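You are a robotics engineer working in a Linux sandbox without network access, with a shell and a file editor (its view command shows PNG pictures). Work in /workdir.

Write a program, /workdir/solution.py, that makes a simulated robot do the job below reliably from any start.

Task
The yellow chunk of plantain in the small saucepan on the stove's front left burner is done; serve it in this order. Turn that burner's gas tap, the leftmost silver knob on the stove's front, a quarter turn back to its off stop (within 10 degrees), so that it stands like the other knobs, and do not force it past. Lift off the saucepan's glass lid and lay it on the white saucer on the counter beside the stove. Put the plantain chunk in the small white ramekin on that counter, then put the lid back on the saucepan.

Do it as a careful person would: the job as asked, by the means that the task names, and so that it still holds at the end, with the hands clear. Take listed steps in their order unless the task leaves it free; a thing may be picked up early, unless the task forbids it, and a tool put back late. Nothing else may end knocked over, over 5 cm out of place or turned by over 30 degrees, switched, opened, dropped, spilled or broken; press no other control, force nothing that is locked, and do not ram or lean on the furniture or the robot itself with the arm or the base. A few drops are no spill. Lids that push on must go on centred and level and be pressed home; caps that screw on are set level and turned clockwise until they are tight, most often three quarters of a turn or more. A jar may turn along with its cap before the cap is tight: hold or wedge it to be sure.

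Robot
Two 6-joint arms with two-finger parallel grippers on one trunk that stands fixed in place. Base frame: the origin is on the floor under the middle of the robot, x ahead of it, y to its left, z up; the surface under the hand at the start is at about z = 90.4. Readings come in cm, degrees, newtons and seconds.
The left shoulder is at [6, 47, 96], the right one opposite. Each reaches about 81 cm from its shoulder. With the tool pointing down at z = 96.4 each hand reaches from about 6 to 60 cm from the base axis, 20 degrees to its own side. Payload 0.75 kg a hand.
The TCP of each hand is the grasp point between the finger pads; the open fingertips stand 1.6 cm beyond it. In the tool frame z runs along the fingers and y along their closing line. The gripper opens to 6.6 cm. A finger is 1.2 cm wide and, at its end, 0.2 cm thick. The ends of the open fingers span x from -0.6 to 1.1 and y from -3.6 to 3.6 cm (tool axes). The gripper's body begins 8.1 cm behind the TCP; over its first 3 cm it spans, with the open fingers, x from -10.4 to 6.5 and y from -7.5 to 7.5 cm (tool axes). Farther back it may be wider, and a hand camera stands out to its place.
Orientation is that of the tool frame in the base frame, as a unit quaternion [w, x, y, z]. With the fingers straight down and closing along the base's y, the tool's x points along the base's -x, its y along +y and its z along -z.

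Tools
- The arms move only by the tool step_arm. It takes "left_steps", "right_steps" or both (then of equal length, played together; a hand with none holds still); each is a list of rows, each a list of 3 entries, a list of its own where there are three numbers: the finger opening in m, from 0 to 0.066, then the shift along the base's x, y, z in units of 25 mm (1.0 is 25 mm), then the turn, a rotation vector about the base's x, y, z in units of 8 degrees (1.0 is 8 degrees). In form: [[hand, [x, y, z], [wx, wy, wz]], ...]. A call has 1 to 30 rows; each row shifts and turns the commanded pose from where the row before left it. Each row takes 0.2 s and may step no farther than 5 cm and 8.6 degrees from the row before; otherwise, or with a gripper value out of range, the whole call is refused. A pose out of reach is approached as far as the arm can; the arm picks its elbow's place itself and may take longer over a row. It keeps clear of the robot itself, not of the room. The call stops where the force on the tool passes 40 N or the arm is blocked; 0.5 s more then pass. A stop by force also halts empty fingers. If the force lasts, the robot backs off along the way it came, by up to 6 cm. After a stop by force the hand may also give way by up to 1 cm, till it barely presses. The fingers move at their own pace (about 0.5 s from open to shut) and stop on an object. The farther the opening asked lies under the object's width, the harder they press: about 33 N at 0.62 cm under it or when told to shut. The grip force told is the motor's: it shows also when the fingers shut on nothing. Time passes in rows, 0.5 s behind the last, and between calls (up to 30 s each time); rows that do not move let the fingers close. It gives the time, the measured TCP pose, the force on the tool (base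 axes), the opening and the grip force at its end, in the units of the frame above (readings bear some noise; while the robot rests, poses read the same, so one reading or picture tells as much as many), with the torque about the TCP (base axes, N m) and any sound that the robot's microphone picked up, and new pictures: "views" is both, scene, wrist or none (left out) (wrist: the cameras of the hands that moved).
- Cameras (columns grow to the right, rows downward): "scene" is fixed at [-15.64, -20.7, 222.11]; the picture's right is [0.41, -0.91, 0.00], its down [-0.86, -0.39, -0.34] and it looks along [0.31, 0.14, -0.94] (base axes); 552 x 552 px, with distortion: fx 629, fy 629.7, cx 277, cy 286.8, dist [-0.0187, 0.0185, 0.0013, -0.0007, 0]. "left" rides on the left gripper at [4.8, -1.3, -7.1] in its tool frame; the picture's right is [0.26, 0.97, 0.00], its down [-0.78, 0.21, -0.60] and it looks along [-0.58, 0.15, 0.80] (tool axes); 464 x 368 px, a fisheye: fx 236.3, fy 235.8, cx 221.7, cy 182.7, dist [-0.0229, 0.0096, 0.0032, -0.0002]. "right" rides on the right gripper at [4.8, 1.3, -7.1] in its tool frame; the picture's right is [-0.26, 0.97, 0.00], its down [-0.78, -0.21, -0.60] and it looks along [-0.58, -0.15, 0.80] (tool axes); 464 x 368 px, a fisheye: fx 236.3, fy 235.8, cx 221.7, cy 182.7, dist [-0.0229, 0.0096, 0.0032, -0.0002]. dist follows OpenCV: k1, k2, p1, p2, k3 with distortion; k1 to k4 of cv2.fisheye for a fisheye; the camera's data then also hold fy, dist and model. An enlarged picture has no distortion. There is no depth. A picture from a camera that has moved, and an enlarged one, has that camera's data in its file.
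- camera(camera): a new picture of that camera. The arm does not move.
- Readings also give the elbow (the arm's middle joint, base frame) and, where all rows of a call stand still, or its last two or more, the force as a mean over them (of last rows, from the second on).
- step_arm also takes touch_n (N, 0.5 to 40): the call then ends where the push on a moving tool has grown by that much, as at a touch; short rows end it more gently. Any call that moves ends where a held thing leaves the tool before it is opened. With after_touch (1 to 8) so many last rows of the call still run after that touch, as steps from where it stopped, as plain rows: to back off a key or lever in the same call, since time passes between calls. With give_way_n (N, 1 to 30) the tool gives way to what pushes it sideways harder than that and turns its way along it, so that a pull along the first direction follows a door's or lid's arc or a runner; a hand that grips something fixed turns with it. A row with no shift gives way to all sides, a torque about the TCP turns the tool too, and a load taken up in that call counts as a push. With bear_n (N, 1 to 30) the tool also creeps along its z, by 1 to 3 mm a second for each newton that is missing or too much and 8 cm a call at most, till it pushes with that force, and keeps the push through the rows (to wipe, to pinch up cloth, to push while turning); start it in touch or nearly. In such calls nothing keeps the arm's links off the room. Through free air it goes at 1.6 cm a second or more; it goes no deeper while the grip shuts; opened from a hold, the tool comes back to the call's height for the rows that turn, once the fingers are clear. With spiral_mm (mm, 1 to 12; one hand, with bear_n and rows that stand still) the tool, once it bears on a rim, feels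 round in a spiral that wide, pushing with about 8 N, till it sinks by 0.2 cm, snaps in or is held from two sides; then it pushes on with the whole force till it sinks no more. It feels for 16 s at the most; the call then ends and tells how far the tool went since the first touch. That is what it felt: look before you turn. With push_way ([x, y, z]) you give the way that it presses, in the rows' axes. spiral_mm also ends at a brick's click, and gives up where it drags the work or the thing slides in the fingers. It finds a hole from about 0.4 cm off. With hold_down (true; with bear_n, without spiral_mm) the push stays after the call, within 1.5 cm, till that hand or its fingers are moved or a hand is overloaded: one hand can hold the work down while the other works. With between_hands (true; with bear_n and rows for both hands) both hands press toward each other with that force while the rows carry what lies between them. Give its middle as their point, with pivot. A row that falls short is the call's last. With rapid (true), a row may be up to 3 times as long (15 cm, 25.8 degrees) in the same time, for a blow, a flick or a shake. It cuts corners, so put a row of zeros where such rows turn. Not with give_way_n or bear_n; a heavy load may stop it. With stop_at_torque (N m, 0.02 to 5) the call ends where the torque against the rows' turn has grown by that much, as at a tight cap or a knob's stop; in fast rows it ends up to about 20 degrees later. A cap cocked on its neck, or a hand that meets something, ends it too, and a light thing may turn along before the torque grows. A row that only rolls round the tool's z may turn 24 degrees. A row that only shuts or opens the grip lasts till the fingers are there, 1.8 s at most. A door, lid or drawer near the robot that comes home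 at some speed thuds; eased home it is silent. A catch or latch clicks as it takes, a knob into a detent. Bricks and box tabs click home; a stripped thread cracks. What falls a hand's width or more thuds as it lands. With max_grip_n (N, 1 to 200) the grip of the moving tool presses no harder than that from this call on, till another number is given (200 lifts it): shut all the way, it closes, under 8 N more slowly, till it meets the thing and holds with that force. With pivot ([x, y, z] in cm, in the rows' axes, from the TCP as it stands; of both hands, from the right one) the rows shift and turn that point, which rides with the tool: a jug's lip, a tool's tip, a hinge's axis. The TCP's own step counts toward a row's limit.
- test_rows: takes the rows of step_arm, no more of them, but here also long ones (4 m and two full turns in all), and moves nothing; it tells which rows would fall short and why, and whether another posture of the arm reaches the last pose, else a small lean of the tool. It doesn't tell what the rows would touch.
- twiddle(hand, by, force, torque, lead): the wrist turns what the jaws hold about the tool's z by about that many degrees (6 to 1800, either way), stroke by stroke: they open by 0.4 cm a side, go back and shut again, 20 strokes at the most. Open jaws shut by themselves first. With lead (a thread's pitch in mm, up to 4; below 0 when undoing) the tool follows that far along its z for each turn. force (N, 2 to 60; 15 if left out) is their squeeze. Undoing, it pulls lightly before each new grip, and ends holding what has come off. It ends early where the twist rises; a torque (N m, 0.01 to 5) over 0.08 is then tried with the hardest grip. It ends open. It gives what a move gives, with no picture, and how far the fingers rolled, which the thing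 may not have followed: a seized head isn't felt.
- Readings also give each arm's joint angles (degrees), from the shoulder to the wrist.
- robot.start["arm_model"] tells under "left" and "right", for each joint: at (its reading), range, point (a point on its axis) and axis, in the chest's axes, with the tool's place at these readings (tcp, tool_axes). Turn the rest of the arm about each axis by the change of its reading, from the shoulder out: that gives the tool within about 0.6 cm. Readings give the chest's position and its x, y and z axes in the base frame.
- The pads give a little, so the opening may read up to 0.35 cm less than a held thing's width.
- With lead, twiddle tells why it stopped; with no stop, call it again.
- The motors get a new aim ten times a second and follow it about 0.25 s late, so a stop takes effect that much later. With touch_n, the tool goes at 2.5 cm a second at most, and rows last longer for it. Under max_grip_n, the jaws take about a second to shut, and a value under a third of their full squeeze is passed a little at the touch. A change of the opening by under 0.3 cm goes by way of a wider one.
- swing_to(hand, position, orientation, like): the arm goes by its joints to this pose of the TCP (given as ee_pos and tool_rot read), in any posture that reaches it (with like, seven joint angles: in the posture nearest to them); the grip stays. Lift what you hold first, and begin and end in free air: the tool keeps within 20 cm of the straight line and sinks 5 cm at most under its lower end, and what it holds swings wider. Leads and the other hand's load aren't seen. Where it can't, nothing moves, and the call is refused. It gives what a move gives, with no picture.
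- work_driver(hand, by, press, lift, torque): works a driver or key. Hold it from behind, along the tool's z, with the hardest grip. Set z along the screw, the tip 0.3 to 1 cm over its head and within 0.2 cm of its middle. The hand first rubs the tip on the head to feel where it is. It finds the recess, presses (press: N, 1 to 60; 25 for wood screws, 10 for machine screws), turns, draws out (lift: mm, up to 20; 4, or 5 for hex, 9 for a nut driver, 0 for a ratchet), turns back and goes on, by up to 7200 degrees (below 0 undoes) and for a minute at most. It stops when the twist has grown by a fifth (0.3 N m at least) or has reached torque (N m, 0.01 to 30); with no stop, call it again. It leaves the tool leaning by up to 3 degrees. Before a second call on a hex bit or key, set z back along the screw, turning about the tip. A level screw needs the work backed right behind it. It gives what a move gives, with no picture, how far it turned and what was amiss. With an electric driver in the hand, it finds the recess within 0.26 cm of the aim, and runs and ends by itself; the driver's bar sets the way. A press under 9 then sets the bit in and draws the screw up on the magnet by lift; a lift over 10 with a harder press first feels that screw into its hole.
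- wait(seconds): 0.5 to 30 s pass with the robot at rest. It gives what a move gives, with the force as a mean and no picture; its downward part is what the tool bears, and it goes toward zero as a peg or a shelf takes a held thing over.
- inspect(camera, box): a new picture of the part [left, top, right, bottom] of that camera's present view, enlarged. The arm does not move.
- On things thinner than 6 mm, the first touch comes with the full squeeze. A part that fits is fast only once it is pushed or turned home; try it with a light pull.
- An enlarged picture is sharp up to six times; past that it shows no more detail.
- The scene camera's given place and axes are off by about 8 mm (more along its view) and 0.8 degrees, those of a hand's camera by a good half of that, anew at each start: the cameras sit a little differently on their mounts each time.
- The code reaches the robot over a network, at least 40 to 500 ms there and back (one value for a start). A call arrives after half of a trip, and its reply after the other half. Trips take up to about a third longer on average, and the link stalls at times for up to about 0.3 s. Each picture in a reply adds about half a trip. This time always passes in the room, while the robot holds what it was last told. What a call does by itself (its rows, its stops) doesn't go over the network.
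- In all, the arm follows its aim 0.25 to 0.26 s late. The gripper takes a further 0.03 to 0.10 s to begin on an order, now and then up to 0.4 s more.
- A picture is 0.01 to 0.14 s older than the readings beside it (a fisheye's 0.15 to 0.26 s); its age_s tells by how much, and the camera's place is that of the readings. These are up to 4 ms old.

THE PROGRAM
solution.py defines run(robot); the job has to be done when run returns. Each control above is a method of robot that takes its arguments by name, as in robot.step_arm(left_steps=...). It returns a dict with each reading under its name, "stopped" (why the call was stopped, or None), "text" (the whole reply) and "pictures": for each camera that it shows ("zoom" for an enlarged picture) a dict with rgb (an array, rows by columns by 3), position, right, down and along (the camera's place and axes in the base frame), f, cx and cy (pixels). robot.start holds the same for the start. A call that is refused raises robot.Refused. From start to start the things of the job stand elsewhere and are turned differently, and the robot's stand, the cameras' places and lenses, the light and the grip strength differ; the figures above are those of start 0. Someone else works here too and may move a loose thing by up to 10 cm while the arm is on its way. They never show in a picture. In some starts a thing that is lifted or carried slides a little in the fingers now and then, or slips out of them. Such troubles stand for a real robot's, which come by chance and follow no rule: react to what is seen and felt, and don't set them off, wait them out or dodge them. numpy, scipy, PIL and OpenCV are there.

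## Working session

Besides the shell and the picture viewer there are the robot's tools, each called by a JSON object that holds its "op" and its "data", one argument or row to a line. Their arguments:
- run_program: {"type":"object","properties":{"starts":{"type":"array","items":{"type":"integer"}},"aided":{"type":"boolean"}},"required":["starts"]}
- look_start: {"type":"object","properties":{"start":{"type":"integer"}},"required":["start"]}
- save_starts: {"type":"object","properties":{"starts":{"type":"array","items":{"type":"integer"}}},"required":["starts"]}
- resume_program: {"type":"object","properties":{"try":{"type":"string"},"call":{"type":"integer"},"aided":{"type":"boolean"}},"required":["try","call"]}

Start 0 reads:
time: 0.0
left_ee_pos: [30.05, 47.01, 116.77]
left_tool_rot: [-0.003, -0.001, 1.0, 0.001]
left_wrist_force: [0.2, -0.1, 0.4]
left_moment: [-0.02, 0.06, 0.0]
left_grip_width: 6.6
left_grasp_force: 0.0
left_joint angles: [0.0, -18.7, 0.0, 88.4, -0.1, 110.6, 0.0]
left_elbow: [2.05, 47.0, 126.27]
right_ee_pos: [29.73, -41.41, 117.07]
right_tool_rot: [-0.003, -0.001, 1.0, -0.002]
right_wrist_force: [0.5, -0.2, -0.2]
right_moment: [0.02, -0.02, 0.02]
right_grip_width: 6.61
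right_grasp_force: 0.0
right_joint angles: [13.3, -17.8, 0.0, 87.0, -0.1, 111.2, 13.2]
right_elbow: [2.59, -47.87, 126.23]
chest position: [0.0, -0.01, 96.02]
chest axes: [[1.0, 0.0, 0.0], [0.0, 1.0, 0.0], [0.0, 0.0, 1.0]]
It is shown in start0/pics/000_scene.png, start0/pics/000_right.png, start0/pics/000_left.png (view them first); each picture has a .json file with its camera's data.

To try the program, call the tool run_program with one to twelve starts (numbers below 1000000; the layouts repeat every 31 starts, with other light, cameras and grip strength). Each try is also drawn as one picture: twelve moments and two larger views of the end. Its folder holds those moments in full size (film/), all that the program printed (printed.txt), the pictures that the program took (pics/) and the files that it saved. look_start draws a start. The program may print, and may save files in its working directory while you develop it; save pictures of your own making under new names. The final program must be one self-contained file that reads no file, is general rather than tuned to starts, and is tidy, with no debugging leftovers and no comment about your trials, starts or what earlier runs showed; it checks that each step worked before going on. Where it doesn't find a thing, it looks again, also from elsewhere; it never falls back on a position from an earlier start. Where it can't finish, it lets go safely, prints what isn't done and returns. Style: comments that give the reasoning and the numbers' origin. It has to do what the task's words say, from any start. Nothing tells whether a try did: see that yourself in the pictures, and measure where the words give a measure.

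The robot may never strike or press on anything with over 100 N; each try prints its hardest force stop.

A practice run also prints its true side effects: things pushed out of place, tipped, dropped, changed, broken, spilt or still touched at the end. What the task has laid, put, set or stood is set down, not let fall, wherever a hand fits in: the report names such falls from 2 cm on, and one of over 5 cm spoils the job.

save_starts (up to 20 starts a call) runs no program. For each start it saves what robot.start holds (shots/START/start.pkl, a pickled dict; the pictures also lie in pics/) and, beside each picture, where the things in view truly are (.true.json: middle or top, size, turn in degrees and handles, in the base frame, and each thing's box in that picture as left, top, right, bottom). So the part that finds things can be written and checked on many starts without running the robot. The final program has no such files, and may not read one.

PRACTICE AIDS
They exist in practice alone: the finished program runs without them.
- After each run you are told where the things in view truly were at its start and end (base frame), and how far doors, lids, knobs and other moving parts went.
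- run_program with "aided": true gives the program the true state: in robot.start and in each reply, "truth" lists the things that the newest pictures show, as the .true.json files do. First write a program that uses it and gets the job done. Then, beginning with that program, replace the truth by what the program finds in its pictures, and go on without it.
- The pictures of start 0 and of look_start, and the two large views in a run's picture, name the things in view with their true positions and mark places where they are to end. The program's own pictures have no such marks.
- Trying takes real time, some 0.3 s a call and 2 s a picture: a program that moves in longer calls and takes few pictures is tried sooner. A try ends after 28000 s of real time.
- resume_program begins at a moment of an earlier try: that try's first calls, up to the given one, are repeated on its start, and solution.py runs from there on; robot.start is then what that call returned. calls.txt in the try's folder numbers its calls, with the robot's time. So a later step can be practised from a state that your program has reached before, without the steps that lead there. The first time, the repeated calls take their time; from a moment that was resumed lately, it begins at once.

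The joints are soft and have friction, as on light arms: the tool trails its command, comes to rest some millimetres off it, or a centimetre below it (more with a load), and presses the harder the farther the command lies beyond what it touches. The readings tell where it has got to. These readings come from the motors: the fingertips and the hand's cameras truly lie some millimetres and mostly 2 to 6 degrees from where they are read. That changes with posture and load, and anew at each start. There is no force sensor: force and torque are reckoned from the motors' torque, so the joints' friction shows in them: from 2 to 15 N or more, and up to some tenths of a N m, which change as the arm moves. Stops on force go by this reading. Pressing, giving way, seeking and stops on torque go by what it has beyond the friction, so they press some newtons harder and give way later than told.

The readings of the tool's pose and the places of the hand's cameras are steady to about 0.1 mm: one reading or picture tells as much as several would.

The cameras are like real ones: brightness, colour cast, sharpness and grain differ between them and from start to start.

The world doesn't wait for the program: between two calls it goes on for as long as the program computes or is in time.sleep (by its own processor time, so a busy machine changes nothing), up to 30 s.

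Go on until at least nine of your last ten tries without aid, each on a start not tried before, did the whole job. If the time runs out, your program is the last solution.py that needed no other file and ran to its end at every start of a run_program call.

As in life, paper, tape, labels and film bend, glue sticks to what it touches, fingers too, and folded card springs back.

```bash
cd /workdir; ls -laR . | head -50; cat start0/pics/*.json; nproc; free -g; python3 -c "import numpy, scipy, cv2, PIL; print(numpy.__version__, scipy.__version__, cv2.__version__, PIL.__version__)"; pip list 2>/dev/null
```

```text
.:
total 16
drwxr-xr-x  4 agent agent 4096 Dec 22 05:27 .
drwxr-xr-x 22 root  root  4096 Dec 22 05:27 ..
drwxr-xr-x  2 agent agent 4096 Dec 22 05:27 pics
drwxr-xr-x  3 agent agent 4096 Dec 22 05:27 start0

./pics:
total 8
drwxr-xr-x 2 agent agent 4096 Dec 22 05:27 .
drwxr-xr-x 4 agent agent 4096 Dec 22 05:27 ..

./start0:
total 12
drwxr-xr-x 3 agent agent 4096 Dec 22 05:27 .
drwxr-xr-x 4 agent agent 4096 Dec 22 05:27 ..
drwxr-xr-x 2 agent agent 4096 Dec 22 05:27 pics

./start0/pics:
total 944
drwxr-xr-x 2 agent agent   4096 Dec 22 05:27 .
drwxr-xr-x 3 agent agent   4096 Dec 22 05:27 ..
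-rw-r--r-- 1 agent agent    272 Jan  1  1970 000_left.json
-rw-r--r-- 1 agent agent 250960 Jan  1  1970 000_left.png
-rw-r--r-- 1 agent agent    275 Jan  1  1970 000_right.json
-rw-r--r-- 1 agent agent 246523 Jan  1  1970 000_right.png
-rw-r--r-- 1 agent agent    276 Jan  1  1970 000_scene.json
-rw-r--r-- 1 agent agent 440489 Jan  1  1970 000_scene.png
{"position": [25.28, 45.77, 123.85], "right": [-0.2567, 0.9664, 0.0024], "down": [0.7785, 0.2054, 0.5931], "along": [0.5727, 0.1542, -0.8051], "f": 236.3, "cx": 221.7, "cy": 182.7, "fy": 235.8, "dist": [-0.0229, 0.0096, 0.0032, -0.0002], "model": "fisheye", "age_s": 0.19}{"position": [25.06, -40.21, 124.23], "right": [0.2555, 0.9668, -0.0041], "down": [0.7791, -0.2034, 0.593], "along": [0.5725, -0.1547, -0.8051], "f": 236.3, "cx": 221.7, "cy": 182.7, "fy": 235.8, "dist": [-0.0229, 0.0096, 0.0032, -0.0002], "model": "fisheye", "age_s": 0.169}{"position": [-15.64, -20.7, 222.11], "right": [0.4136, -0.9105, 0.0], "down": [-0.8565, -0.3891, -0.3392], "along": [0.3088, 0.1403, -0.9407], "f": 629.0, "cx": 277.0, "cy": 286.8, "fy": 629.7, "dist": [-0.0187, 0.0185, 0.0013, -0.0007, 0], "model": "radial", "age_s": 0.038}2
               total        used        free      shared  buff/cache   available
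Mem:               3           0           3           0           0           3
Swap:              0           0           0
2.3.5 1.16.1 4.12.0 12.3.0
```

View /workdir/start0/pics/000_scene.png

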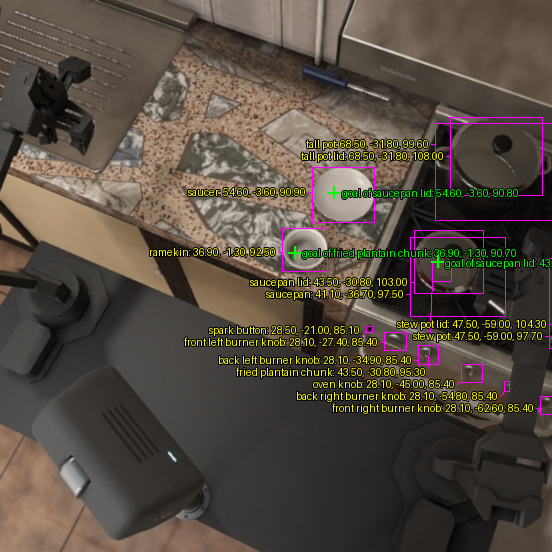

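View /workdir/start0/pics/000_right.png

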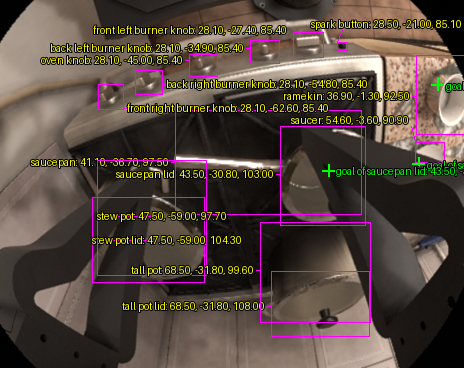

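View /workdir/start0/pics/000_left.png

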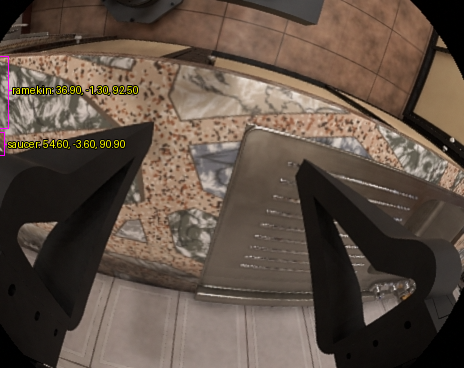

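{"op": "save_starts", "data": {
  "starts": [0,1,2,3,4,5,6,7,8,9,10,11,12,13,14,15,16,17,18,19]
}}

```text
shots/0: start.pkl, pics/000_scene.true.json, pics/000_right.true.json, pics/000_left.true.json
shots/1: start.pkl, pics/000_scene.true.json, pics/000_right.true.json, pics/000_left.true.json
shots/2: start.pkl, pics/000_scene.true.json, pics/000_right.true.json, pics/000_left.true.json
shots/3: start.pkl, pics/000_scene.true.json, pics/000_right.true.json, pics/000_left.true.json
shots/4: start.pkl, pics/000_scene.true.json, pics/000_right.true.json, pics/000_left.true.json
shots/5: start.pkl, pics/000_scene.true.json, pics/000_right.true.json, pics/000_left.true.json
shots/6: start.pkl, pics/000_scene.true.json, pics/000_right.true.json, pics/000_left.true.json
shots/7: start.pkl, pics/000_scene.true.json, pics/000_right.true.json, pics/000_left.true.json
shots/8: start.pkl, pics/000_scene.true.json, pics/000_right.true.json, pics/000_left.true.json
shots/9: start.pkl, pics/000_scene.true.json, pics/000_right.true.json, pics/000_left.true.json
shots/10: start.pkl, pics/000_scene.true.json, pics/000_right.true.json, pics/000_left.true.json
shots/11: start.pkl, pics/000_scene.true.json, pics/000_right.true.json, pics/000_left.true.json
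shots/12: start.pkl, pics/000_scene.true.json, pics/000_right.true.json, pics/000_left.true.json
shots/13: start.pkl, pics/000_scene.true.json, pics/000_right.true.json, pics/000_left.true.json
shots/14: start.pkl, pics/000_scene.true.json, pics/000_right.true.json, pics/000_left.true.json
shots/15: start.pkl, pics/000_scene.true.json, pics/000_right.true.json, pics/000_left.true.json
shots/16: start.pkl, pics/000_scene.true.json, pics/000_right.true.json, pics/000_left.true.json
shots/17: start.pkl, pics/000_scene.true.json, pics/000_right.true.json, pics/000_left.true.json
shots/18: start.pkl, pics/000_scene.true.json, pics/000_right.true.json, pics/000_left.true.json
shots/19: start.pkl, pics/000_scene.true.json, pics/000_right.true.json, pics/000_left.true.json
```

```bash
cd /workdir; ls -R shots/0; cat shots/0/pics/000_scene.true.json; echo; python3 -c "
import pickle
s=pickle.load(open('shots/0/start.pkl','rb'))
for k,v in s.items():
    if k=='pictures':
        for c,p in v.items(): print(c,{a:(b if a!='rgb' else b.shape) for a,b in p.items()})
    else: print(k,repr(v))
"
```

```text
shots/0:
pics
start.pkl

shots/0/pics:
000_left.json
000_left.png
000_left.true.json
000_right.json
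000_right.png
000_right.true.json
000_scene.json
000_scene.png
000_scene.true.json
{"time_s": 0.0, "things": [{"name": "front left burner knob", "centre": [28.1, -27.4, 85.4], "handles": [[27.2, -27.4, 85.5]], "moves": "turns", "axis": [-0.99, 0.0, 0.17], "pivot": [29.0, -27.4, 85.2], "now": 90.0, "shut_open": [0.0, 160.0], "box": [384, 332, 406, 350]}, {"name": "saucepan lid", "centre": [43.5, -30.8, 103.0], "size": [13.8, 13.8, 5.5], "yaw": -90.0, "tilt": 0, "foot_top_z": [100.3, 105.8], "handles": [[43.5, -30.8, 105.1]], "box": [414, 230, 483, 293]}, {"name": "saucer", "centre": [54.6, -3.6, 90.9], "size": [14.4, 13.7, 1.8], "yaw": 97.0, "tilt": 0, "foot_top_z": [90.0, 91.8], "box": [312, 167, 374, 222]}, {"name": "fried plantain chunk", "centre": [43.5, -30.8, 95.3], "size": [3.6, 3.6, 3.4], "yaw": -90.0, "tilt": 0, "foot_top_z": [93.6, 97.0], "box": [432, 262, 451, 281]}, {"name": "ramekin", "centre": [36.9, -1.3, 92.5], "size": [10.0, 9.5, 5.0], "yaw": 55.0, "tilt": 0, "foot_top_z": [90.0, 95.0], "box": [282, 228, 327, 271]}, {"name": "saucepan", "centre": [41.1, -36.7, 97.5], "size": [26.7, 13.6, 8.6], "yaw": -112.0, "tilt": 0, "foot_top_z": [93.2, 101.8], "handles": [[38.0, -44.4, 100.5]], "box": [410, 237, 505, 316]}, {"name": "stew pot lid", "centre": [47.5, -59.0, 104.3], "size": [19.4, 19.4, 5.5], "yaw": -90.0, "tilt": 0, "foot_top_z": [101.6, 107.1], "handles": [[47.5, -59.0, 106.4]], "box": [553, 252, 566, 332]}, {"name": "oven knob", "centre": [28.1, -45.0, 85.4], "handles": [[27.2, -45.0, 85.5]], "moves": "turns", "axis": [-0.99, 0.0, 0.17], "pivot": [29.0, -45.0, 85.2], "now": 0.0, "shut_open": [0.0, 210.0], "box": [461, 364, 482, 382]}, {"name": "back left burner knob", "centre": [28.1, -34.9, 85.4], "handles": [[27.2, -34.9, 85.5]], "moves": "turns", "axis":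 [-0.99, 0.0, 0.17], "pivot": [29.0, -34.9, 85.2], "now": 0.0, "shut_open": [0.0, 160.0], "box": [418, 345, 438, 364]}, {"name": "stew pot", "centre": [47.5, -59.0, 97.7], "size": [25.7, 19.1, 9.0], "yaw": -30.0, "tilt": 0, "foot_top_z": [93.2, 102.2], "handles": [[58.1, -65.1, 100.2], [36.9, -52.9, 100.2]], "box": [549, 258, 566, 348]}, {"name": "back right burner knob", "centre": [28.1, -54.8, 85.4], "handles": [[27.2, -54.8, 85.5]], "moves": "turns", "axis": [-0.99, 0.0, 0.17], "pivot": [29.0, -54.8, 85.2], "now": 0.0, "shut_open": [0.0, 160.0], "box": [504, 381, 509, 391]}, {"name": "spark button", "centre": [28.5, -21.0, 85.1], "handles": [[28.1, -21.0, 85.2]], "moves": "slides", "axis": [0.99, 0.0, -0.17], "now": -0.0, "shut_open": [0.0, 0.4], "box": [366, 326, 372, 332]}, {"name": "front right burner knob", "centre": [28.1, -62.6, 85.4], "handles": [[27.2, -62.6, 85.5]], "moves": "turns", "axis": [-0.99, 0.0, 0.17], "pivot": [29.0, -62.6, 85.2], "now": 0.0, "shut_open": [0.0, 160.0], "box": [540, 396, 560, 414]}, {"name": "tall pot lid", "centre": [68.5, -31.8, 108.0], "size": [19.0, 19.0, 5.5], "yaw": -90.0, "tilt": 0, "foot_top_z": [105.3, 110.8], "handles": [[68.5, -31.8, 110.1]], "box": [450, 117, 542, 195]}, {"name": "tall pot", "centre": [68.5, -31.8, 99.6], "size": [25.3, 18.7, 12.7], "yaw": -70.0, "tilt": 0, "foot_top_z": [93.2, 105.9], "handles": [[72.6, -43.1, 103.9], [64.4, -20.5, 103.9]], "box": [435, 123, 552, 220]}]}
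stopped None
text 'time: 0.0\nleft_ee_pos: [30.05, 47.01, 116.77]\nleft_tool_rot: [-0.003, -0.001, 1.0, 0.001]\nleft_wrist_force: [0.2, -0.1, 0.4]\nleft_moment: [-0.02, 0.06, 0.0]\nleft_grip_width: 6.6\nleft_grasp_force: 0.0\nleft_joint angles: [0.0, -18.7, 0.0, 88.4, -0.1, 110.6, 0.0]\nleft_elbow: [2.05, 47.0, 126.27]\nright_ee_pos: [29.73, -41.41, 117.07]\nright_tool_rot: [-0.003, -0.001, 1.0, -0.002]\nright_wrist_force: [0.5, -0.2, -0.2]\nright_moment: [0.02, -0.02, 0.02]\nright_grip_width: 6.61\nright_grasp_force: 0.0\nright_joint angles: [13.3, -17.8, 0.0, 87.0, -0.1, 111.2, 13.2]\nright_elbow: [2.59, -47.87, 126.23]\nchest position: [0.0, -0.01, 96.02]\nchest axes: [[1.0, 0.0, 0.0], [0.0, 1.0, 0.0], [0.0, 0.0, 1.0]]'
time 0.0
left_ee_pos [30.05, 47.01, 116.77]
left_tool_rot [-0.003, -0.001, 1.0, 0.001]
left_wrist_force [0.2, -0.1, 0.4]
left_moment [-0.02, 0.06, 0.0]
left_grip_width 6.6
left_grasp_force 0.0
left_joint angles [0.0, -18.7, 0.0, 88.4, -0.1, 110.6, 0.0]
left_elbow [2.05, 47.0, 126.27]
right_ee_pos [29.73, -41.41, 117.07]
right_tool_rot [-0.003, -0.001, 1.0, -0.002]
right_wrist_force [0.5, -0.2, -0.2]
right_moment [0.02, -0.02, 0.02]
right_grip_width 6.61
right_grasp_force 0.0
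right_joint angles [13.3, -17.8, 0.0, 87.0, -0.1, 111.2, 13.2]
right_elbow [2.59, -47.87, 126.23]
chest position [0.0, -0.01, 96.02]
chest axes [[1.0, 0.0, 0.0], [0.0, 1.0, 0.0], [0.0, 0.0, 1.0]]
scene {'position': array([-15.64, -20.7 , 222.11]), 'right': array([ 0.4136, -0.9105,  0.    ]), 'down': array([-0.8565, -0.3891, -0.3392]), 'along': array([ 0.3088,  0.1403, -0.9407]), 'f': 629.0, 'cx': 277.0, 'cy': 286.8, 'fy': 629.7, 'dist': array([-0.0187,  0.0185,  0.0013, -0.0007,  0.    ]), 'model': 'radial', 'age_s': 0.038, 'rgb': (552, 552, 3)}
right {'position': array([ 25.06, -40.21, 124.23]), 'right': array([ 0.2555,  0.9668, -0.0041]), 'down': array([ 0.7791, -0.2034,  0.593 ]), 'along': array([ 0.5725, -0.1547, -0.8051]), 'f': 236.3, 'cx': 221.7, 'cy': 182.7, 'fy': 235.8, 'dist': array([-0.0229,  0.0096,  0.0032, -0.0002]), 'model': 'fisheye', 'age_s': 0.169, 'rgb': (368, 464, 3)}
left {'position': array([ 25.28,  45.77, 123.85]), 'right': array([-0.2567,  0.9664,  0.0024]), 'down': array([0.7785, 0.2054, 0.5931]), 'along': array([ 0.5727,  0.1542, -0.8051]), 'f': 236.3, 'cx': 221.7, 'cy': 182.7, 'fy': 235.8, 'dist': array([-0.0229,  0.0096,  0.0032, -0.0002]), 'model': 'fisheye', 'age_s': 0.19, 'rgb': (368, 464, 3)}
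arm_model {'left': {'at': [0.05, -18.71, 0.0, 88.42, -0.09, 110.6, 0.05], 'range': [[-175.0, 175.0], [-104.0, 70.0], [0.0, 0.0], [2.0, 178.0], [-175.0, 175.0], [-105.0, 126.0], [-175.0, 175.0]], 'point': [[6.0, 47.0, -4.81], [6.0, 47.0, 0.0], [6.0, 47.0, 0.0], [2.02, 47.0, 30.32], [20.78, 46.99, 37.26], [30.16, 46.98, 40.73], [30.1, 47.0, 30.25]], 'axis': [[0.0, 0.0, -1.0], [0.0008, 1.0, 0.0], [0.0, 0.0, 0.0], [0.0008, 1.0, 0.0], [-0.938, 0.0008, -0.3467], [0.0003, 1.0, 0.0015], [0.0056, -0.0015, 1.0]], 'slides': [False, False, False, False, False, False, False], 'tcp': [30.05, 47.01, 20.75], 'tool_axes': [[-1.0, -0.0013, 0.0048], [-0.0013, 1.0, 0.0015], [-0.0048, 0.0015, -1.0]]}, 'right': {'at': [13.28, -17.83, 0.0, 86.99, -0.07, 111.21, 13.15], 'range': [[-175.0, 175.0], [-104.0, 70.0], [0.0, 0.0], [2.0, 178.0], [-175.0, 175.0], [-105.0, 126.0], [-175.0, 175.0]], 'point': [[6.0, -47.0, -4.8], [6.0, -47.0, 0.0], [6.0, -47.0, 0.0], [2.57, -47.81, 30.38], [20.77, -43.51, 37.5], [29.86, -41.37, 41.06], [29.8, -41.4, 30.58]], 'axis': [[0.0, 0.0, 1.0], [-0.2297, 0.9733, 0.0], [0.0, 0.0, 0.0], [-0.2297, 0.9733, 0.0], [0.9096, 0.2147, 0.3558], [-0.2293, 0.9734, -0.0012], [-0.0059, -0.0026, -1.0]], 'slides': [False, False, False, False, False, False, False], 'tcp': [29.75, -41.42, 21.08], 'tool_axes': [[-1.0, -0.001, 0.0051], [-0.001, 1.0, -0.0026], [-0.0051, -0.0026, -1.0]]}}
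```

{"op": "save_starts", "data": {
  "starts": [20,21,22,23,24,25,26,27,28,29,30,31,32,33,34,35,36,37,38,39]
}}

```text
shots/20: start.pkl, pics/000_scene.true.json, pics/000_right.true.json, pics/000_left.true.json
shots/21: start.pkl, pics/000_scene.true.json, pics/000_right.true.json, pics/000_left.true.json
shots/22: start.pkl, pics/000_scene.true.json, pics/000_right.true.json, pics/000_left.true.json
shots/23: start.pkl, pics/000_scene.true.json, pics/000_right.true.json, pics/000_left.true.json
shots/24: start.pkl, pics/000_scene.true.json, pics/000_right.true.json, pics/000_left.true.json
shots/25: start.pkl, pics/000_scene.true.json, pics/000_right.true.json, pics/000_left.true.json
shots/26: start.pkl, pics/000_scene.true.json, pics/000_right.true.json, pics/000_left.true.json
shots/27: start.pkl, pics/000_scene.true.json, pics/000_right.true.json, pics/000_left.true.json
shots/28: start.pkl, pics/000_scene.true.json, pics/000_right.true.json, pics/000_left.true.json
shots/29: start.pkl, pics/000_scene.true.json, pics/000_right.true.json, pics/000_left.true.json
shots/30: start.pkl, pics/000_scene.true.json, pics/000_right.true.json, pics/000_left.true.json
shots/31: start.pkl, pics/000_scene.true.json, pics/000_right.true.json, pics/000_left.true.json
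shots/32: start.pkl, pics/000_scene.true.json, pics/000_right.true.json, pics/000_left.true.json
shots/33: start.pkl, pics/000_scene.true.json, pics/000_right.true.json, pics/000_left.true.json
shots/34: start.pkl, pics/000_scene.true.json, pics/000_right.true.json, pics/000_left.true.json
shots/35: start.pkl, pics/000_scene.true.json, pics/000_right.true.json, pics/000_left.true.json
shots/36: start.pkl, pics/000_scene.true.json, pics/000_right.true.json, pics/000_left.true.json
shots/37: start.pkl, pics/000_scene.true.json, pics/000_right.true.json, pics/000_left.true.json
shots/38: start.pkl, pics/000_scene.true.json, pics/000_right.true.json, pics/000_left.true.json
shots/39: start.pkl, pics/000_scene.true.json, pics/000_right.true.json, pics/000_left.true.json
```

```bash
cd /workdir; mkdir -p dev; cat > dev/sheet.py <<'E'
import pickle,sys,numpy as np,cv2
def load(i): return pickle.load(open(f'/workdir/shots/{i}/start.pkl','rb'))
def sheet(ims,cols):
    h=max(i.shape[0] for i in ims); w=max(i.shape[1] for i in ims)
    rows=(len(ims)+cols-1)//cols
    o=np.zeros((rows*h,cols*w,3),np.uint8)
    for k,i in enumerate(ims):
        o[k//cols*h:k//cols*h+i.shape[0],k%cols*w:k%cols*w+i.shape[1]]=i
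    return o
def save(p,im): cv2.imwrite(p,im[...,::-1])
if __name__=='__main__':
    cam=sys.argv[1]; ims=[]
    for i in sys.argv[3:]:
        im=load(i)[cam]['rgb'].copy(); cv2.putText(im,i,(5,20),0,0.7,(255,255,0),2); ims.append(im)
    save(sys.argv[2],sheet(ims,3))
E
python3 dev/sheet.py scene dev/a.png 0 1 2 3 4 5 6 7 8; python3 dev/sheet.py right dev/b.png 0 1 2 3 4 5 6 7 8
python3 - <<'E'
import json,pickle
for i in range(40):
    T={}
    for c in ['scene','right','left']:
        for t in json.load(open(f'/workdir/shots/{i}/pics/000_{c}.true.json'))['things']: T[t['name']]=t
    s=pickle.load(open(f'/workdir/shots/{i}/start.pkl','rb'))
    g=lambda n,k='centre':T.get(n,{}).get(k)
    print(i,'knob',g('front left burner knob'),g('front left burner knob','axis'),g('front left burner knob','now'),'lid',g('saucepan lid'),'h',g('saucepan','handles'),'ch',g('fried plantain chunk'),'sau',g('saucer'),'ram',g('ramekin'))
E
```

```text
0 knob [28.1, -27.4, 85.4] [-0.99, 0.0, 0.17] 90.0 lid [43.5, -30.8, 103.0] h [[38.0, -44.4, 100.5]] ch [43.5, -30.8, 95.3] sau [54.6, -3.6, 90.9] ram [36.9, -1.3, 92.5]
1 knob [28.1, -32.4, 85.4] [-0.99, 0.0, 0.17] 90.0 lid [43.5, -35.8, 103.0] h [[38.0, -49.4, 100.5]] ch [43.5, -35.8, 95.3] sau [55.7, -8.3, 90.9] ram [36.6, -5.1, 92.5]
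2 knob [28.1, -17.4, 85.4] [-0.99, 0.0, 0.17] 90.0 lid [43.5, -20.8, 103.0] h [[38.0, -34.4, 100.5]] ch [43.5, -20.8, 95.3] sau [52.6, 11.2, 90.9] ram [33.9, 5.6, 92.5]
3 knob [28.1, -17.4, 85.4] [-0.99, 0.0, 0.17] 90.0 lid [43.5, -20.8, 103.0] h [[38.0, -34.4, 100.5]] ch [43.5, -20.8, 95.3] sau [56.4, 12.4, 90.9] ram [38.5, 7.6, 92.5]
4 knob [38.1, -17.4, 85.4] [-0.99, 0.0, 0.17] 90.0 lid [53.5, -20.8, 103.0] h [[48.0, -34.4, 100.5]] ch [53.5, -20.8, 95.3] sau [61.3, 11.4, 90.9] ram [45.4, 7.1, 92.5]
5 knob [38.1, -17.4, 85.4] [-0.99, 0.0, 0.17] 90.0 lid [53.5, -20.8, 103.0] h [[48.0, -34.4, 100.5]] ch [53.5, -20.8, 95.3] sau [63.7, 13.2, 90.9] ram [45.5, 6.1, 92.5]
6 knob [33.1, -22.4, 85.4] [-0.99, 0.0, 0.17] 90.0 lid [48.5, -25.8, 103.0] h [[43.0, -39.4, 100.5]] ch [48.5, -25.8, 95.3] sau [60.8, 9.2, 90.9] ram [42.1, -2.3, 92.5]
7 knob [28.1, -27.4, 85.4] [-0.99, 0.0, 0.17] 90.0 lid [43.5, -30.8, 103.0] h [[38.0, -44.4, 100.5]] ch [43.5, -30.8, 95.3] sau [56.5, -7.0, 90.9] ram [36.1, -1.3, 92.5]
8 knob [28.1, -27.4, 85.4] [-0.99, 0.0, 0.17] 90.0 lid [43.5, -30.8, 103.0] h [[38.0, -44.4, 100.5]] ch [43.5, -30.8, 95.3] sau [57.8, -5.7, 90.9] ram [39.4, -4.7, 92.5]
9 knob [28.1, -17.4, 85.4] [-0.99, 0.0, 0.17] 90.0 lid [43.5, -20.8, 103.0] h [[38.0, -34.4, 100.5]] ch [43.5, -20.8, 95.3] sau [51.4, 6.4, 90.9] ram [35.4, 6.2, 92.5]
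10 knob [28.1, -32.4, 85.4] [-0.99, 0.0, 0.17] 90.0 lid [43.5, -35.8, 103.0] h [[38.0, -49.4, 100.5]] ch [43.5, -35.8, 95.3] sau [54.7, -13.2, 90.9] ram [34.2, -13.5, 92.5]
11 knob [28.1, -17.4, 85.4] [-0.99, 0.0, 0.17] 90.0 lid [43.5, -20.8, 103.0] h [[38.0, -34.4, 100.5]] ch [43.5, -20.8, 95.3] sau [57.5, 9.6, 90.9] ram [37.8, 11.2, 92.5]
12 knob [28.1, -37.4, 85.4] [-0.99, 0.0, 0.17] 90.0 lid [43.5, -40.8, 103.0] h [[38.0, -54.4, 100.5]] ch [43.5, -40.8, 95.3] sau [56.3, -7.4, 90.9] ram [39.2, -8.5, 92.5]
13 knob [28.1, -17.4, 85.4] [-0.99, 0.0, 0.17] 90.0 lid [43.5, -20.8, 103.0] h [[38.0, -34.4, 100.5]] ch [43.5, -20.8, 95.3] sau [55.2, 8.6, 90.9] ram [37.5, 3.7, 92.5]
14 knob [28.1, -32.4, 85.4] [-0.99, 0.0, 0.17] 90.0 lid [43.5, -35.8, 103.0] h [[38.0, -49.4, 100.5]] ch [43.5, -35.8, 95.3] sau [56.3, -4.2, 90.9] ram [35.1, -12.1, 92.5]
15 knob [33.1, -32.4, 85.4] [-0.99, 0.0, 0.17] 90.0 lid [48.5, -35.8, 103.0] h [[43.0, -49.4, 100.5]] ch [48.5, -35.8, 95.3] sau [57.1, -6.1, 90.9] ram [40.2, -7.5, 92.5]
16 knob [28.1, -17.4, 85.4] [-0.99, 0.0, 0.17] 90.0 lid [43.5, -20.8, 103.0] h [[38.0, -34.4, 100.5]] ch [43.5, -20.8, 95.3] sau [55.6, 7.7, 90.9] ram [35.0, 4.8, 92.5]
17 knob [28.1, -27.4, 85.4] [-0.99, 0.0, 0.17] 90.0 lid [43.5, -30.8, 103.0] h [[38.0, -44.4, 100.5]] ch [43.5, -30.8, 95.3] sau [57.5, -8.6, 90.9] ram [37.3, -1.7, 92.5]
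18 knob [38.1, -17.4, 85.4] [-0.99, 0.0, 0.17] 90.0 lid [53.5, -20.8, 103.0] h [[48.0, -34.4, 100.5]] ch [53.5, -20.8, 95.3] sau [60.6, 14.4, 90.9] ram [45.4, 2.1, 92.5]
19 knob [28.1, -17.4, 85.4] [-0.99, 0.0, 0.17] 90.0 lid [43.5, -20.8, 103.0] h [[38.0, -34.4, 100.5]] ch [43.5, -20.8, 95.3] sau [50.6, 13.7, 90.9] ram [34.4, 9.2, 92.5]
20 knob [28.1, -17.4, 85.4] [-0.99, 0.0, 0.17] 90.0 lid [43.5, -20.8, 103.0] h [[38.0, -34.4, 100.5]] ch [43.5, -20.8, 95.3] sau [54.3, 14.4, 90.9] ram [33.8, 1.2, 92.5]
21 knob [28.1, -32.4, 85.4] [-0.99, 0.0, 0.17] 90.0 lid [43.5, -35.8, 103.0] h [[38.0, -49.4, 100.5]] ch [43.5, -35.8, 95.3] sau [54.9, -9.1, 90.9] ram [34.7, -12.3, 92.5]
22 knob [38.1, -17.4, 85.4] [-0.99, 0.0, 0.17] 90.0 lid [53.5, -20.8, 103.0] h [[48.0, -34.4, 100.5]] ch [53.5, -20.8, 95.3] sau [63.8, 14.4, 90.9] ram [47.4, 6.7, 92.5]
23 knob [28.1, -17.4, 85.4] [-0.99, 0.0, 0.17] 90.0 lid [43.5, -20.8, 103.0] h [[38.0, -34.4, 100.5]] ch [43.5, -20.8, 95.3] sau [55.3, 8.8, 90.9] ram [36.6, 7.8, 92.5]
24 knob [33.1, -32.4, 85.4] [-0.99, 0.0, 0.17] 90.0 lid [48.5, -35.8, 103.0] h [[43.0, -49.4, 100.5]] ch [48.5, -35.8, 95.3] sau [61.9, -11.1, 90.9] ram [42.9, -7.3, 92.5]
25 knob [28.1, -17.4, 85.4] [-0.99, 0.0, 0.17] 90.0 lid [43.5, -20.8, 103.0] h [[38.0, -34.4, 100.5]] ch [43.5, -20.8, 95.3] sau [54.8, 8.3, 90.9] ram [35.0, 7.7, 92.5]
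26 knob [33.1, -37.4, 85.4] [-0.99, 0.0, 0.17] 90.0 lid [48.5, -40.8, 103.0] h [[43.0, -54.4, 100.5]] ch [48.5, -40.8, 95.3] sau [62.2, -15.9, 90.9] ram [44.0, -4.5, 92.5]
27 knob [28.1, -17.4, 85.4] [-0.99, 0.0, 0.17] 90.0 lid [43.5, -20.8, 103.0] h [[38.0, -34.4, 100.5]] ch [43.5, -20.8, 95.3] sau [54.4, 6.1, 90.9] ram [34.7, 2.5, 92.5]
28 knob [28.1, -37.4, 85.4] [-0.99, 0.0, 0.17] 90.0 lid [43.5, -40.8, 103.0] h [[38.0, -54.4, 100.5]] ch [43.5, -40.8, 95.3] sau [57.1, -6.5, 90.9] ram [35.6, -13.1, 92.5]
29 knob [38.1, -17.4, 85.4] [-0.99, 0.0, 0.17] 90.0 lid [53.5, -20.8, 103.0] h [[48.0, -34.4, 100.5]] ch [53.5, -20.8, 95.3] sau [61.5, 13.1, 90.9] ram [46.3, 6.8, 92.5]
30 knob [33.1, -32.4, 85.4] [-0.99, 0.0, 0.17] 90.0 lid [48.5, -35.8, 103.0] h [[43.0, -49.4, 100.5]] ch [48.5, -35.8, 95.3] sau [61.0, -9.8, 90.9] ram [41.6, -5.4, 92.5]
31 knob [28.1, -27.4, 85.4] [-0.99, 0.0, 0.17] 90.0 lid [43.5, -30.8, 103.0] h [[38.0, -44.4, 100.5]] ch [43.5, -30.8, 95.3] sau [54.6, -3.6, 90.9] ram [36.9, -1.3, 92.5]
32 knob [28.1, -32.4, 85.4] [-0.99, 0.0, 0.17] 90.0 lid [43.5, -35.8, 103.0] h [[38.0, -49.4, 100.5]] ch [43.5, -35.8, 95.3] sau [55.7, -8.3, 90.9] ram [36.6, -5.1, 92.5]
33 knob [28.1, -17.4, 85.4] [-0.99, 0.0, 0.17] 90.0 lid [43.5, -20.8, 103.0] h [[38.0, -34.4, 100.5]] ch [43.5, -20.8, 95.3] sau [52.6, 11.2, 90.9] ram [33.9, 5.6, 92.5]
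34 knob [28.1, -17.4, 85.4] [-0.99, 0.0, 0.17] 90.0 lid [43.5, -20.8, 103.0] h [[38.0, -34.4, 100.5]] ch [43.5, -20.8, 95.3] sau [56.4, 12.4, 90.9] ram [38.5, 7.6, 92.5]
35 knob [38.1, -17.4, 85.4] [-0.99, 0.0, 0.17] 90.0 lid [53.5, -20.8, 103.0] h [[48.0, -34.4, 100.5]] ch [53.5, -20.8, 95.3] sau [61.3, 11.4, 90.9] ram [45.4, 7.1, 92.5]
36 knob [38.1, -17.4, 85.4] [-0.99, 0.0, 0.17] 90.0 lid [53.5, -20.8, 103.0] h [[48.0, -34.4, 100.5]] ch [53.5, -20.8, 95.3] sau [63.7, 13.2, 90.9] ram [45.5, 6.1, 92.5]
37 knob [33.1, -22.4, 85.4] [-0.99, 0.0, 0.17] 90.0 lid [48.5, -25.8, 103.0] h [[43.0, -39.4, 100.5]] ch [48.5, -25.8, 95.3] sau [60.8, 9.2, 90.9] ram [42.1, -2.3, 92.5]
38 knob [28.1, -27.4, 85.4] [-0.99, 0.0, 0.17] 90.0 lid [43.5, -30.8, 103.0] h [[38.0, -44.4, 100.5]] ch [43.5, -30.8, 95.3] sau [56.5, -7.0, 90.9] ram [36.1, -1.3, 92.5]
39 knob [28.1, -27.4, 85.4] [-0.99, 0.0, 0.17] 90.0 lid [43.5, -30.8, 103.0] h [[38.0, -44.4, 100.5]] ch [43.5, -30.8, 95.3] sau [57.8, -5.7, 90.9] ram [39.4, -4.7, 92.5]Traceback (most recent call last):
  File "/workdir/dev/sheet.py", line 14, in <module>
    im=load(i)[cam]['rgb'].copy(); cv2.putText(im,i,(5,20),0,0.7,(255,255,0),2); ims.append(im)
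       ~~~~~~~^^^^^
KeyError: 'scene'
Traceback (most recent call last):
  File "/workdir/dev/sheet.py", line 14, in <module>
    im=load(i)[cam]['rgb'].copy(); cv2.putText(im,i,(5,20),0,0.7,(255,255,0),2); ims.append(im)
       ~~~~~~~^^^^^
KeyError: 'right'
```

```bash
cd /workdir; sed -i "s/load(i)\[cam\]/load(i)['pictures'][cam]/" dev/sheet.py; python3 dev/sheet.py scene dev/a.png 0 1 2 4 6 10 12 15 26; python3 dev/sheet.py right dev/b.png 0 1 2 4 6 10 12 15 26
python3 - <<'E'
import json,pickle
for i in range(0,40,1):
    s=pickle.load(open(f'/workdir/shots/{i}/start.pkl','rb'))
    p=s['pictures']['scene'];r=s['pictures']['right']
    print(i,s['left_ee_pos'],s['right_ee_pos'],p['position'],p['along'],p['f'],p['rgb'].shape,r['f'],r['cx'],r['cy'],r['rgb'].shape, s['chest position'])
E
```

```text
0 [30.05, 47.01, 116.77] [29.73, -41.41, 117.07] [-15.64 -20.7  222.11] [ 0.3088  0.1403 -0.9407] 629.0 (552, 552, 3) 236.3 221.7 182.7 (368, 464, 3) [0.0, -0.01, 96.02]
1 [30.06, 47.02, 115.83] [26.74, -32.2, 120.76] [ 11.21  15.24 197.33] [ 0.1802 -0.3589 -0.9158] 657.1 (552, 552, 3) 236.3 221.7 182.7 (368, 464, 3) [-0.0, 0.01, 96.01]
2 [30.01, 47.0, 116.71] [28.52, -21.01, 116.99] [ 34.76  17.   194.54] [-0.0551 -0.195  -0.9792] 596.8 (552, 552, 3) 236.3 221.7 182.7 (368, 464, 3) [0.0, 0.0, 96.0]
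3 [30.09, 47.02, 116.55] [31.13, -27.98, 117.03] [ -2.8   22.14 187.11] [ 0.388  -0.1337 -0.9119] 478.1 (552, 552, 3) 236.3 221.7 182.7 (368, 464, 3) [0.0, 0.01, 96.0]
4 [30.04, 46.99, 116.81] [28.28, -21.38, 116.95] [ 23.62  16.34 195.26] [ 0.1556 -0.2784 -0.9478] 565.0 (552, 552, 3) 236.3 221.7 182.7 (368, 464, 3) [-0.0, -0.0, 96.01]
5 [30.0, 47.03, 116.67] [27.48, -22.38, 117.01] [  9.27  17.93 190.88] [ 0.3234 -0.0772 -0.9431] 499.0 (552, 552, 3) 236.3 221.7 182.7 (368, 464, 3) [-0.0, -0.0, 95.99]
6 [30.02, 46.97, 116.69] [26.76, -23.23, 117.01] [ 33.32  15.69 195.9 ] [-0.0155 -0.2507 -0.9679] 590.9 (552, 552, 3) 236.3 221.7 182.7 (368, 464, 3) [0.01, -0.0, 95.99]
7 [30.02, 46.99, 116.53] [25.95, -32.77, 117.1] [ 22.09  19.85 196.5 ] [ 0.0574 -0.3739 -0.9257] 608.3 (552, 552, 3) 236.3 221.7 182.7 (368, 464, 3) [-0.01, -0.01, 96.01]
8 [30.11, 47.01, 118.97] [29.88, -34.46, 119.38] [ 32.9    9.99 197.97] [-0.052  -0.2609 -0.964 ] 622.0 (552, 552, 3) 236.3 221.7 182.7 (368, 464, 3) [0.01, 0.01, 96.01]
9 [30.04, 47.03, 116.67] [28.99, -20.5, 116.94] [  2.27  15.44 192.63] [ 0.28   -0.0165 -0.9599] 482.3 (552, 552, 3) 236.3 221.7 182.7 (368, 464, 3) [-0.01, -0.01, 96.02]
10 [30.02, 47.04, 115.82] [25.41, -33.29, 120.95] [  9.53  -4.13 198.58] [ 0.2151 -0.1642 -0.9627] 688.8 (552, 552, 3) 236.3 221.7 182.7 (368, 464, 3) [-0.02, 0.0, 96.0]
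11 [30.03, 46.98, 116.68] [29.96, -18.97, 117.0] [ 29.31  40.88 188.52] [-0.0103 -0.4912 -0.871 ] 570.9 (552, 552, 3) 236.3 221.7 182.7 (368, 464, 3) [0.0, -0.03, 96.0]
12 [30.05, 47.01, 116.73] [32.82, -47.79, 117.03] [ 11.03 -11.7  199.94] [ 0.1665 -0.0675 -0.9837] 623.7 (552, 552, 3) 236.3 221.7 182.7 (368, 464, 3) [0.01, 0.02, 96.0]
13 [30.07, 47.01, 116.65] [26.88, -23.1, 117.02] [ 24.38  21.34 193.92] [ 0.0283 -0.3194 -0.9472] 558.1 (552, 552, 3) 236.3 221.7 182.7 (368, 464, 3) [-0.01, -0.01, 96.03]
14 [30.02, 46.99, 116.67] [25.88, -32.86, 117.04] [  8.38  -3.04 198.17] [ 0.2388 -0.1167 -0.964 ] 639.5 (552, 552, 3) 236.3 221.7 182.7 (368, 464, 3) [0.01, 0.02, 96.0]
15 [30.07, 47.05, 115.77] [26.73, -32.25, 120.28] [ 10.78   7.85 198.39] [ 0.2414 -0.0269 -0.9701] 439.4 (552, 552, 3) 236.3 221.7 182.7 (368, 464, 3) [0.0, 0.0, 95.99]
16 [30.01, 47.03, 116.67] [28.89, -20.47, 116.92] [ 10.48   5.24 192.8 ] [ 0.1387 -0.0162 -0.9902] 388.3 (552, 552, 3) 236.3 221.7 182.7 (368, 464, 3) [0.01, -0.01, 96.01]
17 [30.09, 47.01, 116.78] [28.49, -30.64, 117.07] [ 12.99  13.35 196.19] [ 0.1604 -0.3135 -0.9359] 633.4 (552, 552, 3) 236.3 221.7 182.7 (368, 464, 3) [0.0, 0.01, 96.0]
18 [30.04, 47.03, 116.42] [28.84, -20.59, 116.95] [ 51.71  24.91 193.31] [-0.1075 -0.2935 -0.9499] 616.8 (552, 552, 3) 236.3 221.7 182.7 (368, 464, 3) [0.02, -0.01, 96.0]
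19 [30.05, 47.0, 116.64] [31.39, -27.82, 116.98] [  6.44  23.44 192.35] [ 0.3038 -0.2306 -0.9244] 478.5 (552, 552, 3) 236.3 221.7 182.7 (368, 464, 3) [0.0, -0.01, 96.0]
20 [30.02, 46.96, 116.71] [31.12, -28.03, 117.04] [  4.95  20.93 190.7 ] [ 0.3129 -0.1269 -0.9413] 483.8 (552, 552, 3) 236.3 221.7 182.7 (368, 464, 3) [0.01, 0.01, 96.0]
21 [30.05, 47.02, 116.71] [27.31, -31.73, 117.08] [ 33.61   6.3  200.34] [-0.0639 -0.2378 -0.9692] 691.8 (552, 552, 3) 236.3 221.7 182.7 (368, 464, 3) [-0.01, -0.01, 95.99]
22 [30.03, 47.03, 116.79] [29.42, -19.81, 116.99] [  4.6   15.22 188.96] [ 0.337  -0.022  -0.9413] 500.1 (552, 552, 3) 236.3 221.7 182.7 (368, 464, 3) [0.01, 0.02, 96.01]
23 [30.02, 47.01, 116.48] [28.56, -20.92, 116.98] [ 10.88  17.97 192.16] [ 0.2035 -0.2941 -0.9339] 556.2 (552, 552, 3) 236.3 221.7 182.7 (368, 464, 3) [0.01, 0.02, 96.01]
24 [30.08, 47.0, 119.33] [28.79, -30.43, 119.59] [ 14.43  15.49 232.6 ] [ 0.1487 -0.2792 -0.9487] 746.0 (552, 552, 3) 236.3 221.7 182.7 (368, 464, 3) [-0.01, 0.01, 96.01]
25 [30.04, 47.05, 116.59] [28.97, -20.39, 116.9] [ -7.63  14.36 187.23] [ 0.3787 -0.0068 -0.9255] 477.1 (552, 552, 3) 236.3 221.7 182.7 (368, 464, 3) [0.01, -0.01, 95.99]
26 [30.05, 46.94, 116.69] [33.03, -42.79, 117.08] [  7.38   4.36 197.59] [ 0.2817 -0.0189 -0.9593] 410.6 (552, 552, 3) 236.3 221.7 182.7 (368, 464, 3) [-0.0, 0.0, 96.0]
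27 [30.04, 46.99, 116.7] [29.06, -20.26, 116.98] [ 21.82   5.18 194.82] [ 0.0702 -0.1538 -0.9856] 553.3 (552, 552, 3) 236.3 221.7 182.7 (368, 464, 3) [-0.0, -0.0, 96.0]
28 [30.03, 47.03, 116.67] [32.64, -47.13, 117.01] [  3.86  17.85 196.17] [ 0.3719 -0.1851 -0.9096] 448.7 (552, 552, 3) 236.3 221.7 182.7 (368, 464, 3) [-0.02, 0.0, 95.99]
29 [30.06, 47.02, 116.44] [30.55, -17.94, 116.87] [ 23.01   6.82 194.79] [ 0.1957 -0.1517 -0.9689] 609.5 (552, 552, 3) 236.3 221.7 182.7 (368, 464, 3) [0.01, 0.0, 96.0]
30 [30.04, 46.96, 116.67] [27.68, -31.39, 117.03] [ -0.38   6.96 193.31] [ 0.3574 -0.01   -0.9339] 418.1 (552, 552, 3) 236.3 221.7 182.7 (368, 464, 3) [0.02, 0.01, 96.01]
31 [30.09, 47.0, 116.76] [30.96, -36.03, 117.06] [ 21.11 -28.82 192.32] [ 0.0564  0.2222 -0.9734] 603.5 (552, 552, 3) 236.3 221.7 182.7 (368, 464, 3) [0.0, 0.0, 96.01]
32 [30.06, 47.03, 116.71] [28.55, -35.67, 117.04] [ -4.04  11.43 193.25] [ 0.3589 -0.0539 -0.9318] 444.8 (552, 552, 3) 236.3 221.7 182.7 (368, 464, 3) [-0.01, -0.02, 96.0]
33 [30.06, 46.99, 119.0] [26.5, -23.53, 119.24] [  1.97  -5.31 190.48] [ 0.268   0.0405 -0.9626] 364.1 (552, 552, 3) 236.3 221.7 182.7 (368, 464, 3) [0.01, 0.01, 96.0]
34 [30.07, 47.05, 116.54] [27.92, -21.83, 116.98] [ 19.44  24.05 192.48] [ 0.1057 -0.3522 -0.9299] 518.0 (552, 552, 3) 236.3 221.7 182.7 (368, 464, 3) [-0.0, 0.01, 96.0]
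35 [30.05, 46.96, 116.75] [30.59, -17.99, 116.9] [ 22.31  32.32 192.4 ] [ 0.1522 -0.4467 -0.8817] 577.2 (552, 552, 3) 236.3 221.7 182.7 (368, 464, 3) [-0.0, 0.0, 95.99]
36 [30.02, 47.0, 116.61] [29.81, -19.21, 116.98] [  8.23  12.92 190.89] [ 0.2986  0.0028 -0.9544] 471.9 (552, 552, 3) 236.3 221.7 182.7 (368, 464, 3) [0.01, 0.0, 96.0]
37 [30.04, 47.0, 116.7] [30.04, -29.15, 117.02] [  9.46  18.08 192.37] [ 0.3093 -0.1037 -0.9453] 488.0 (552, 552, 3) 236.3 221.7 182.7 (368, 464, 3) [-0.02, 0.0, 96.0]
38 [29.99, 47.0, 116.58] [31.28, -44.85, 117.08] [  3.02 -11.47 193.27] [ 0.2269  0.0663 -0.9717] 379.9 (552, 552, 3) 236.3 221.7 182.7 (368, 464, 3) [0.0, 0.0, 96.0]
39 [30.07, 46.98, 116.61] [28.31, -30.83, 117.03] [ 19.82  14.23 197.23] [ 0.0983 -0.3344 -0.9373] 590.9 (552, 552, 3) 236.3 221.7 182.7 (368, 464, 3) [0.0, -0.0, 96.02]
```

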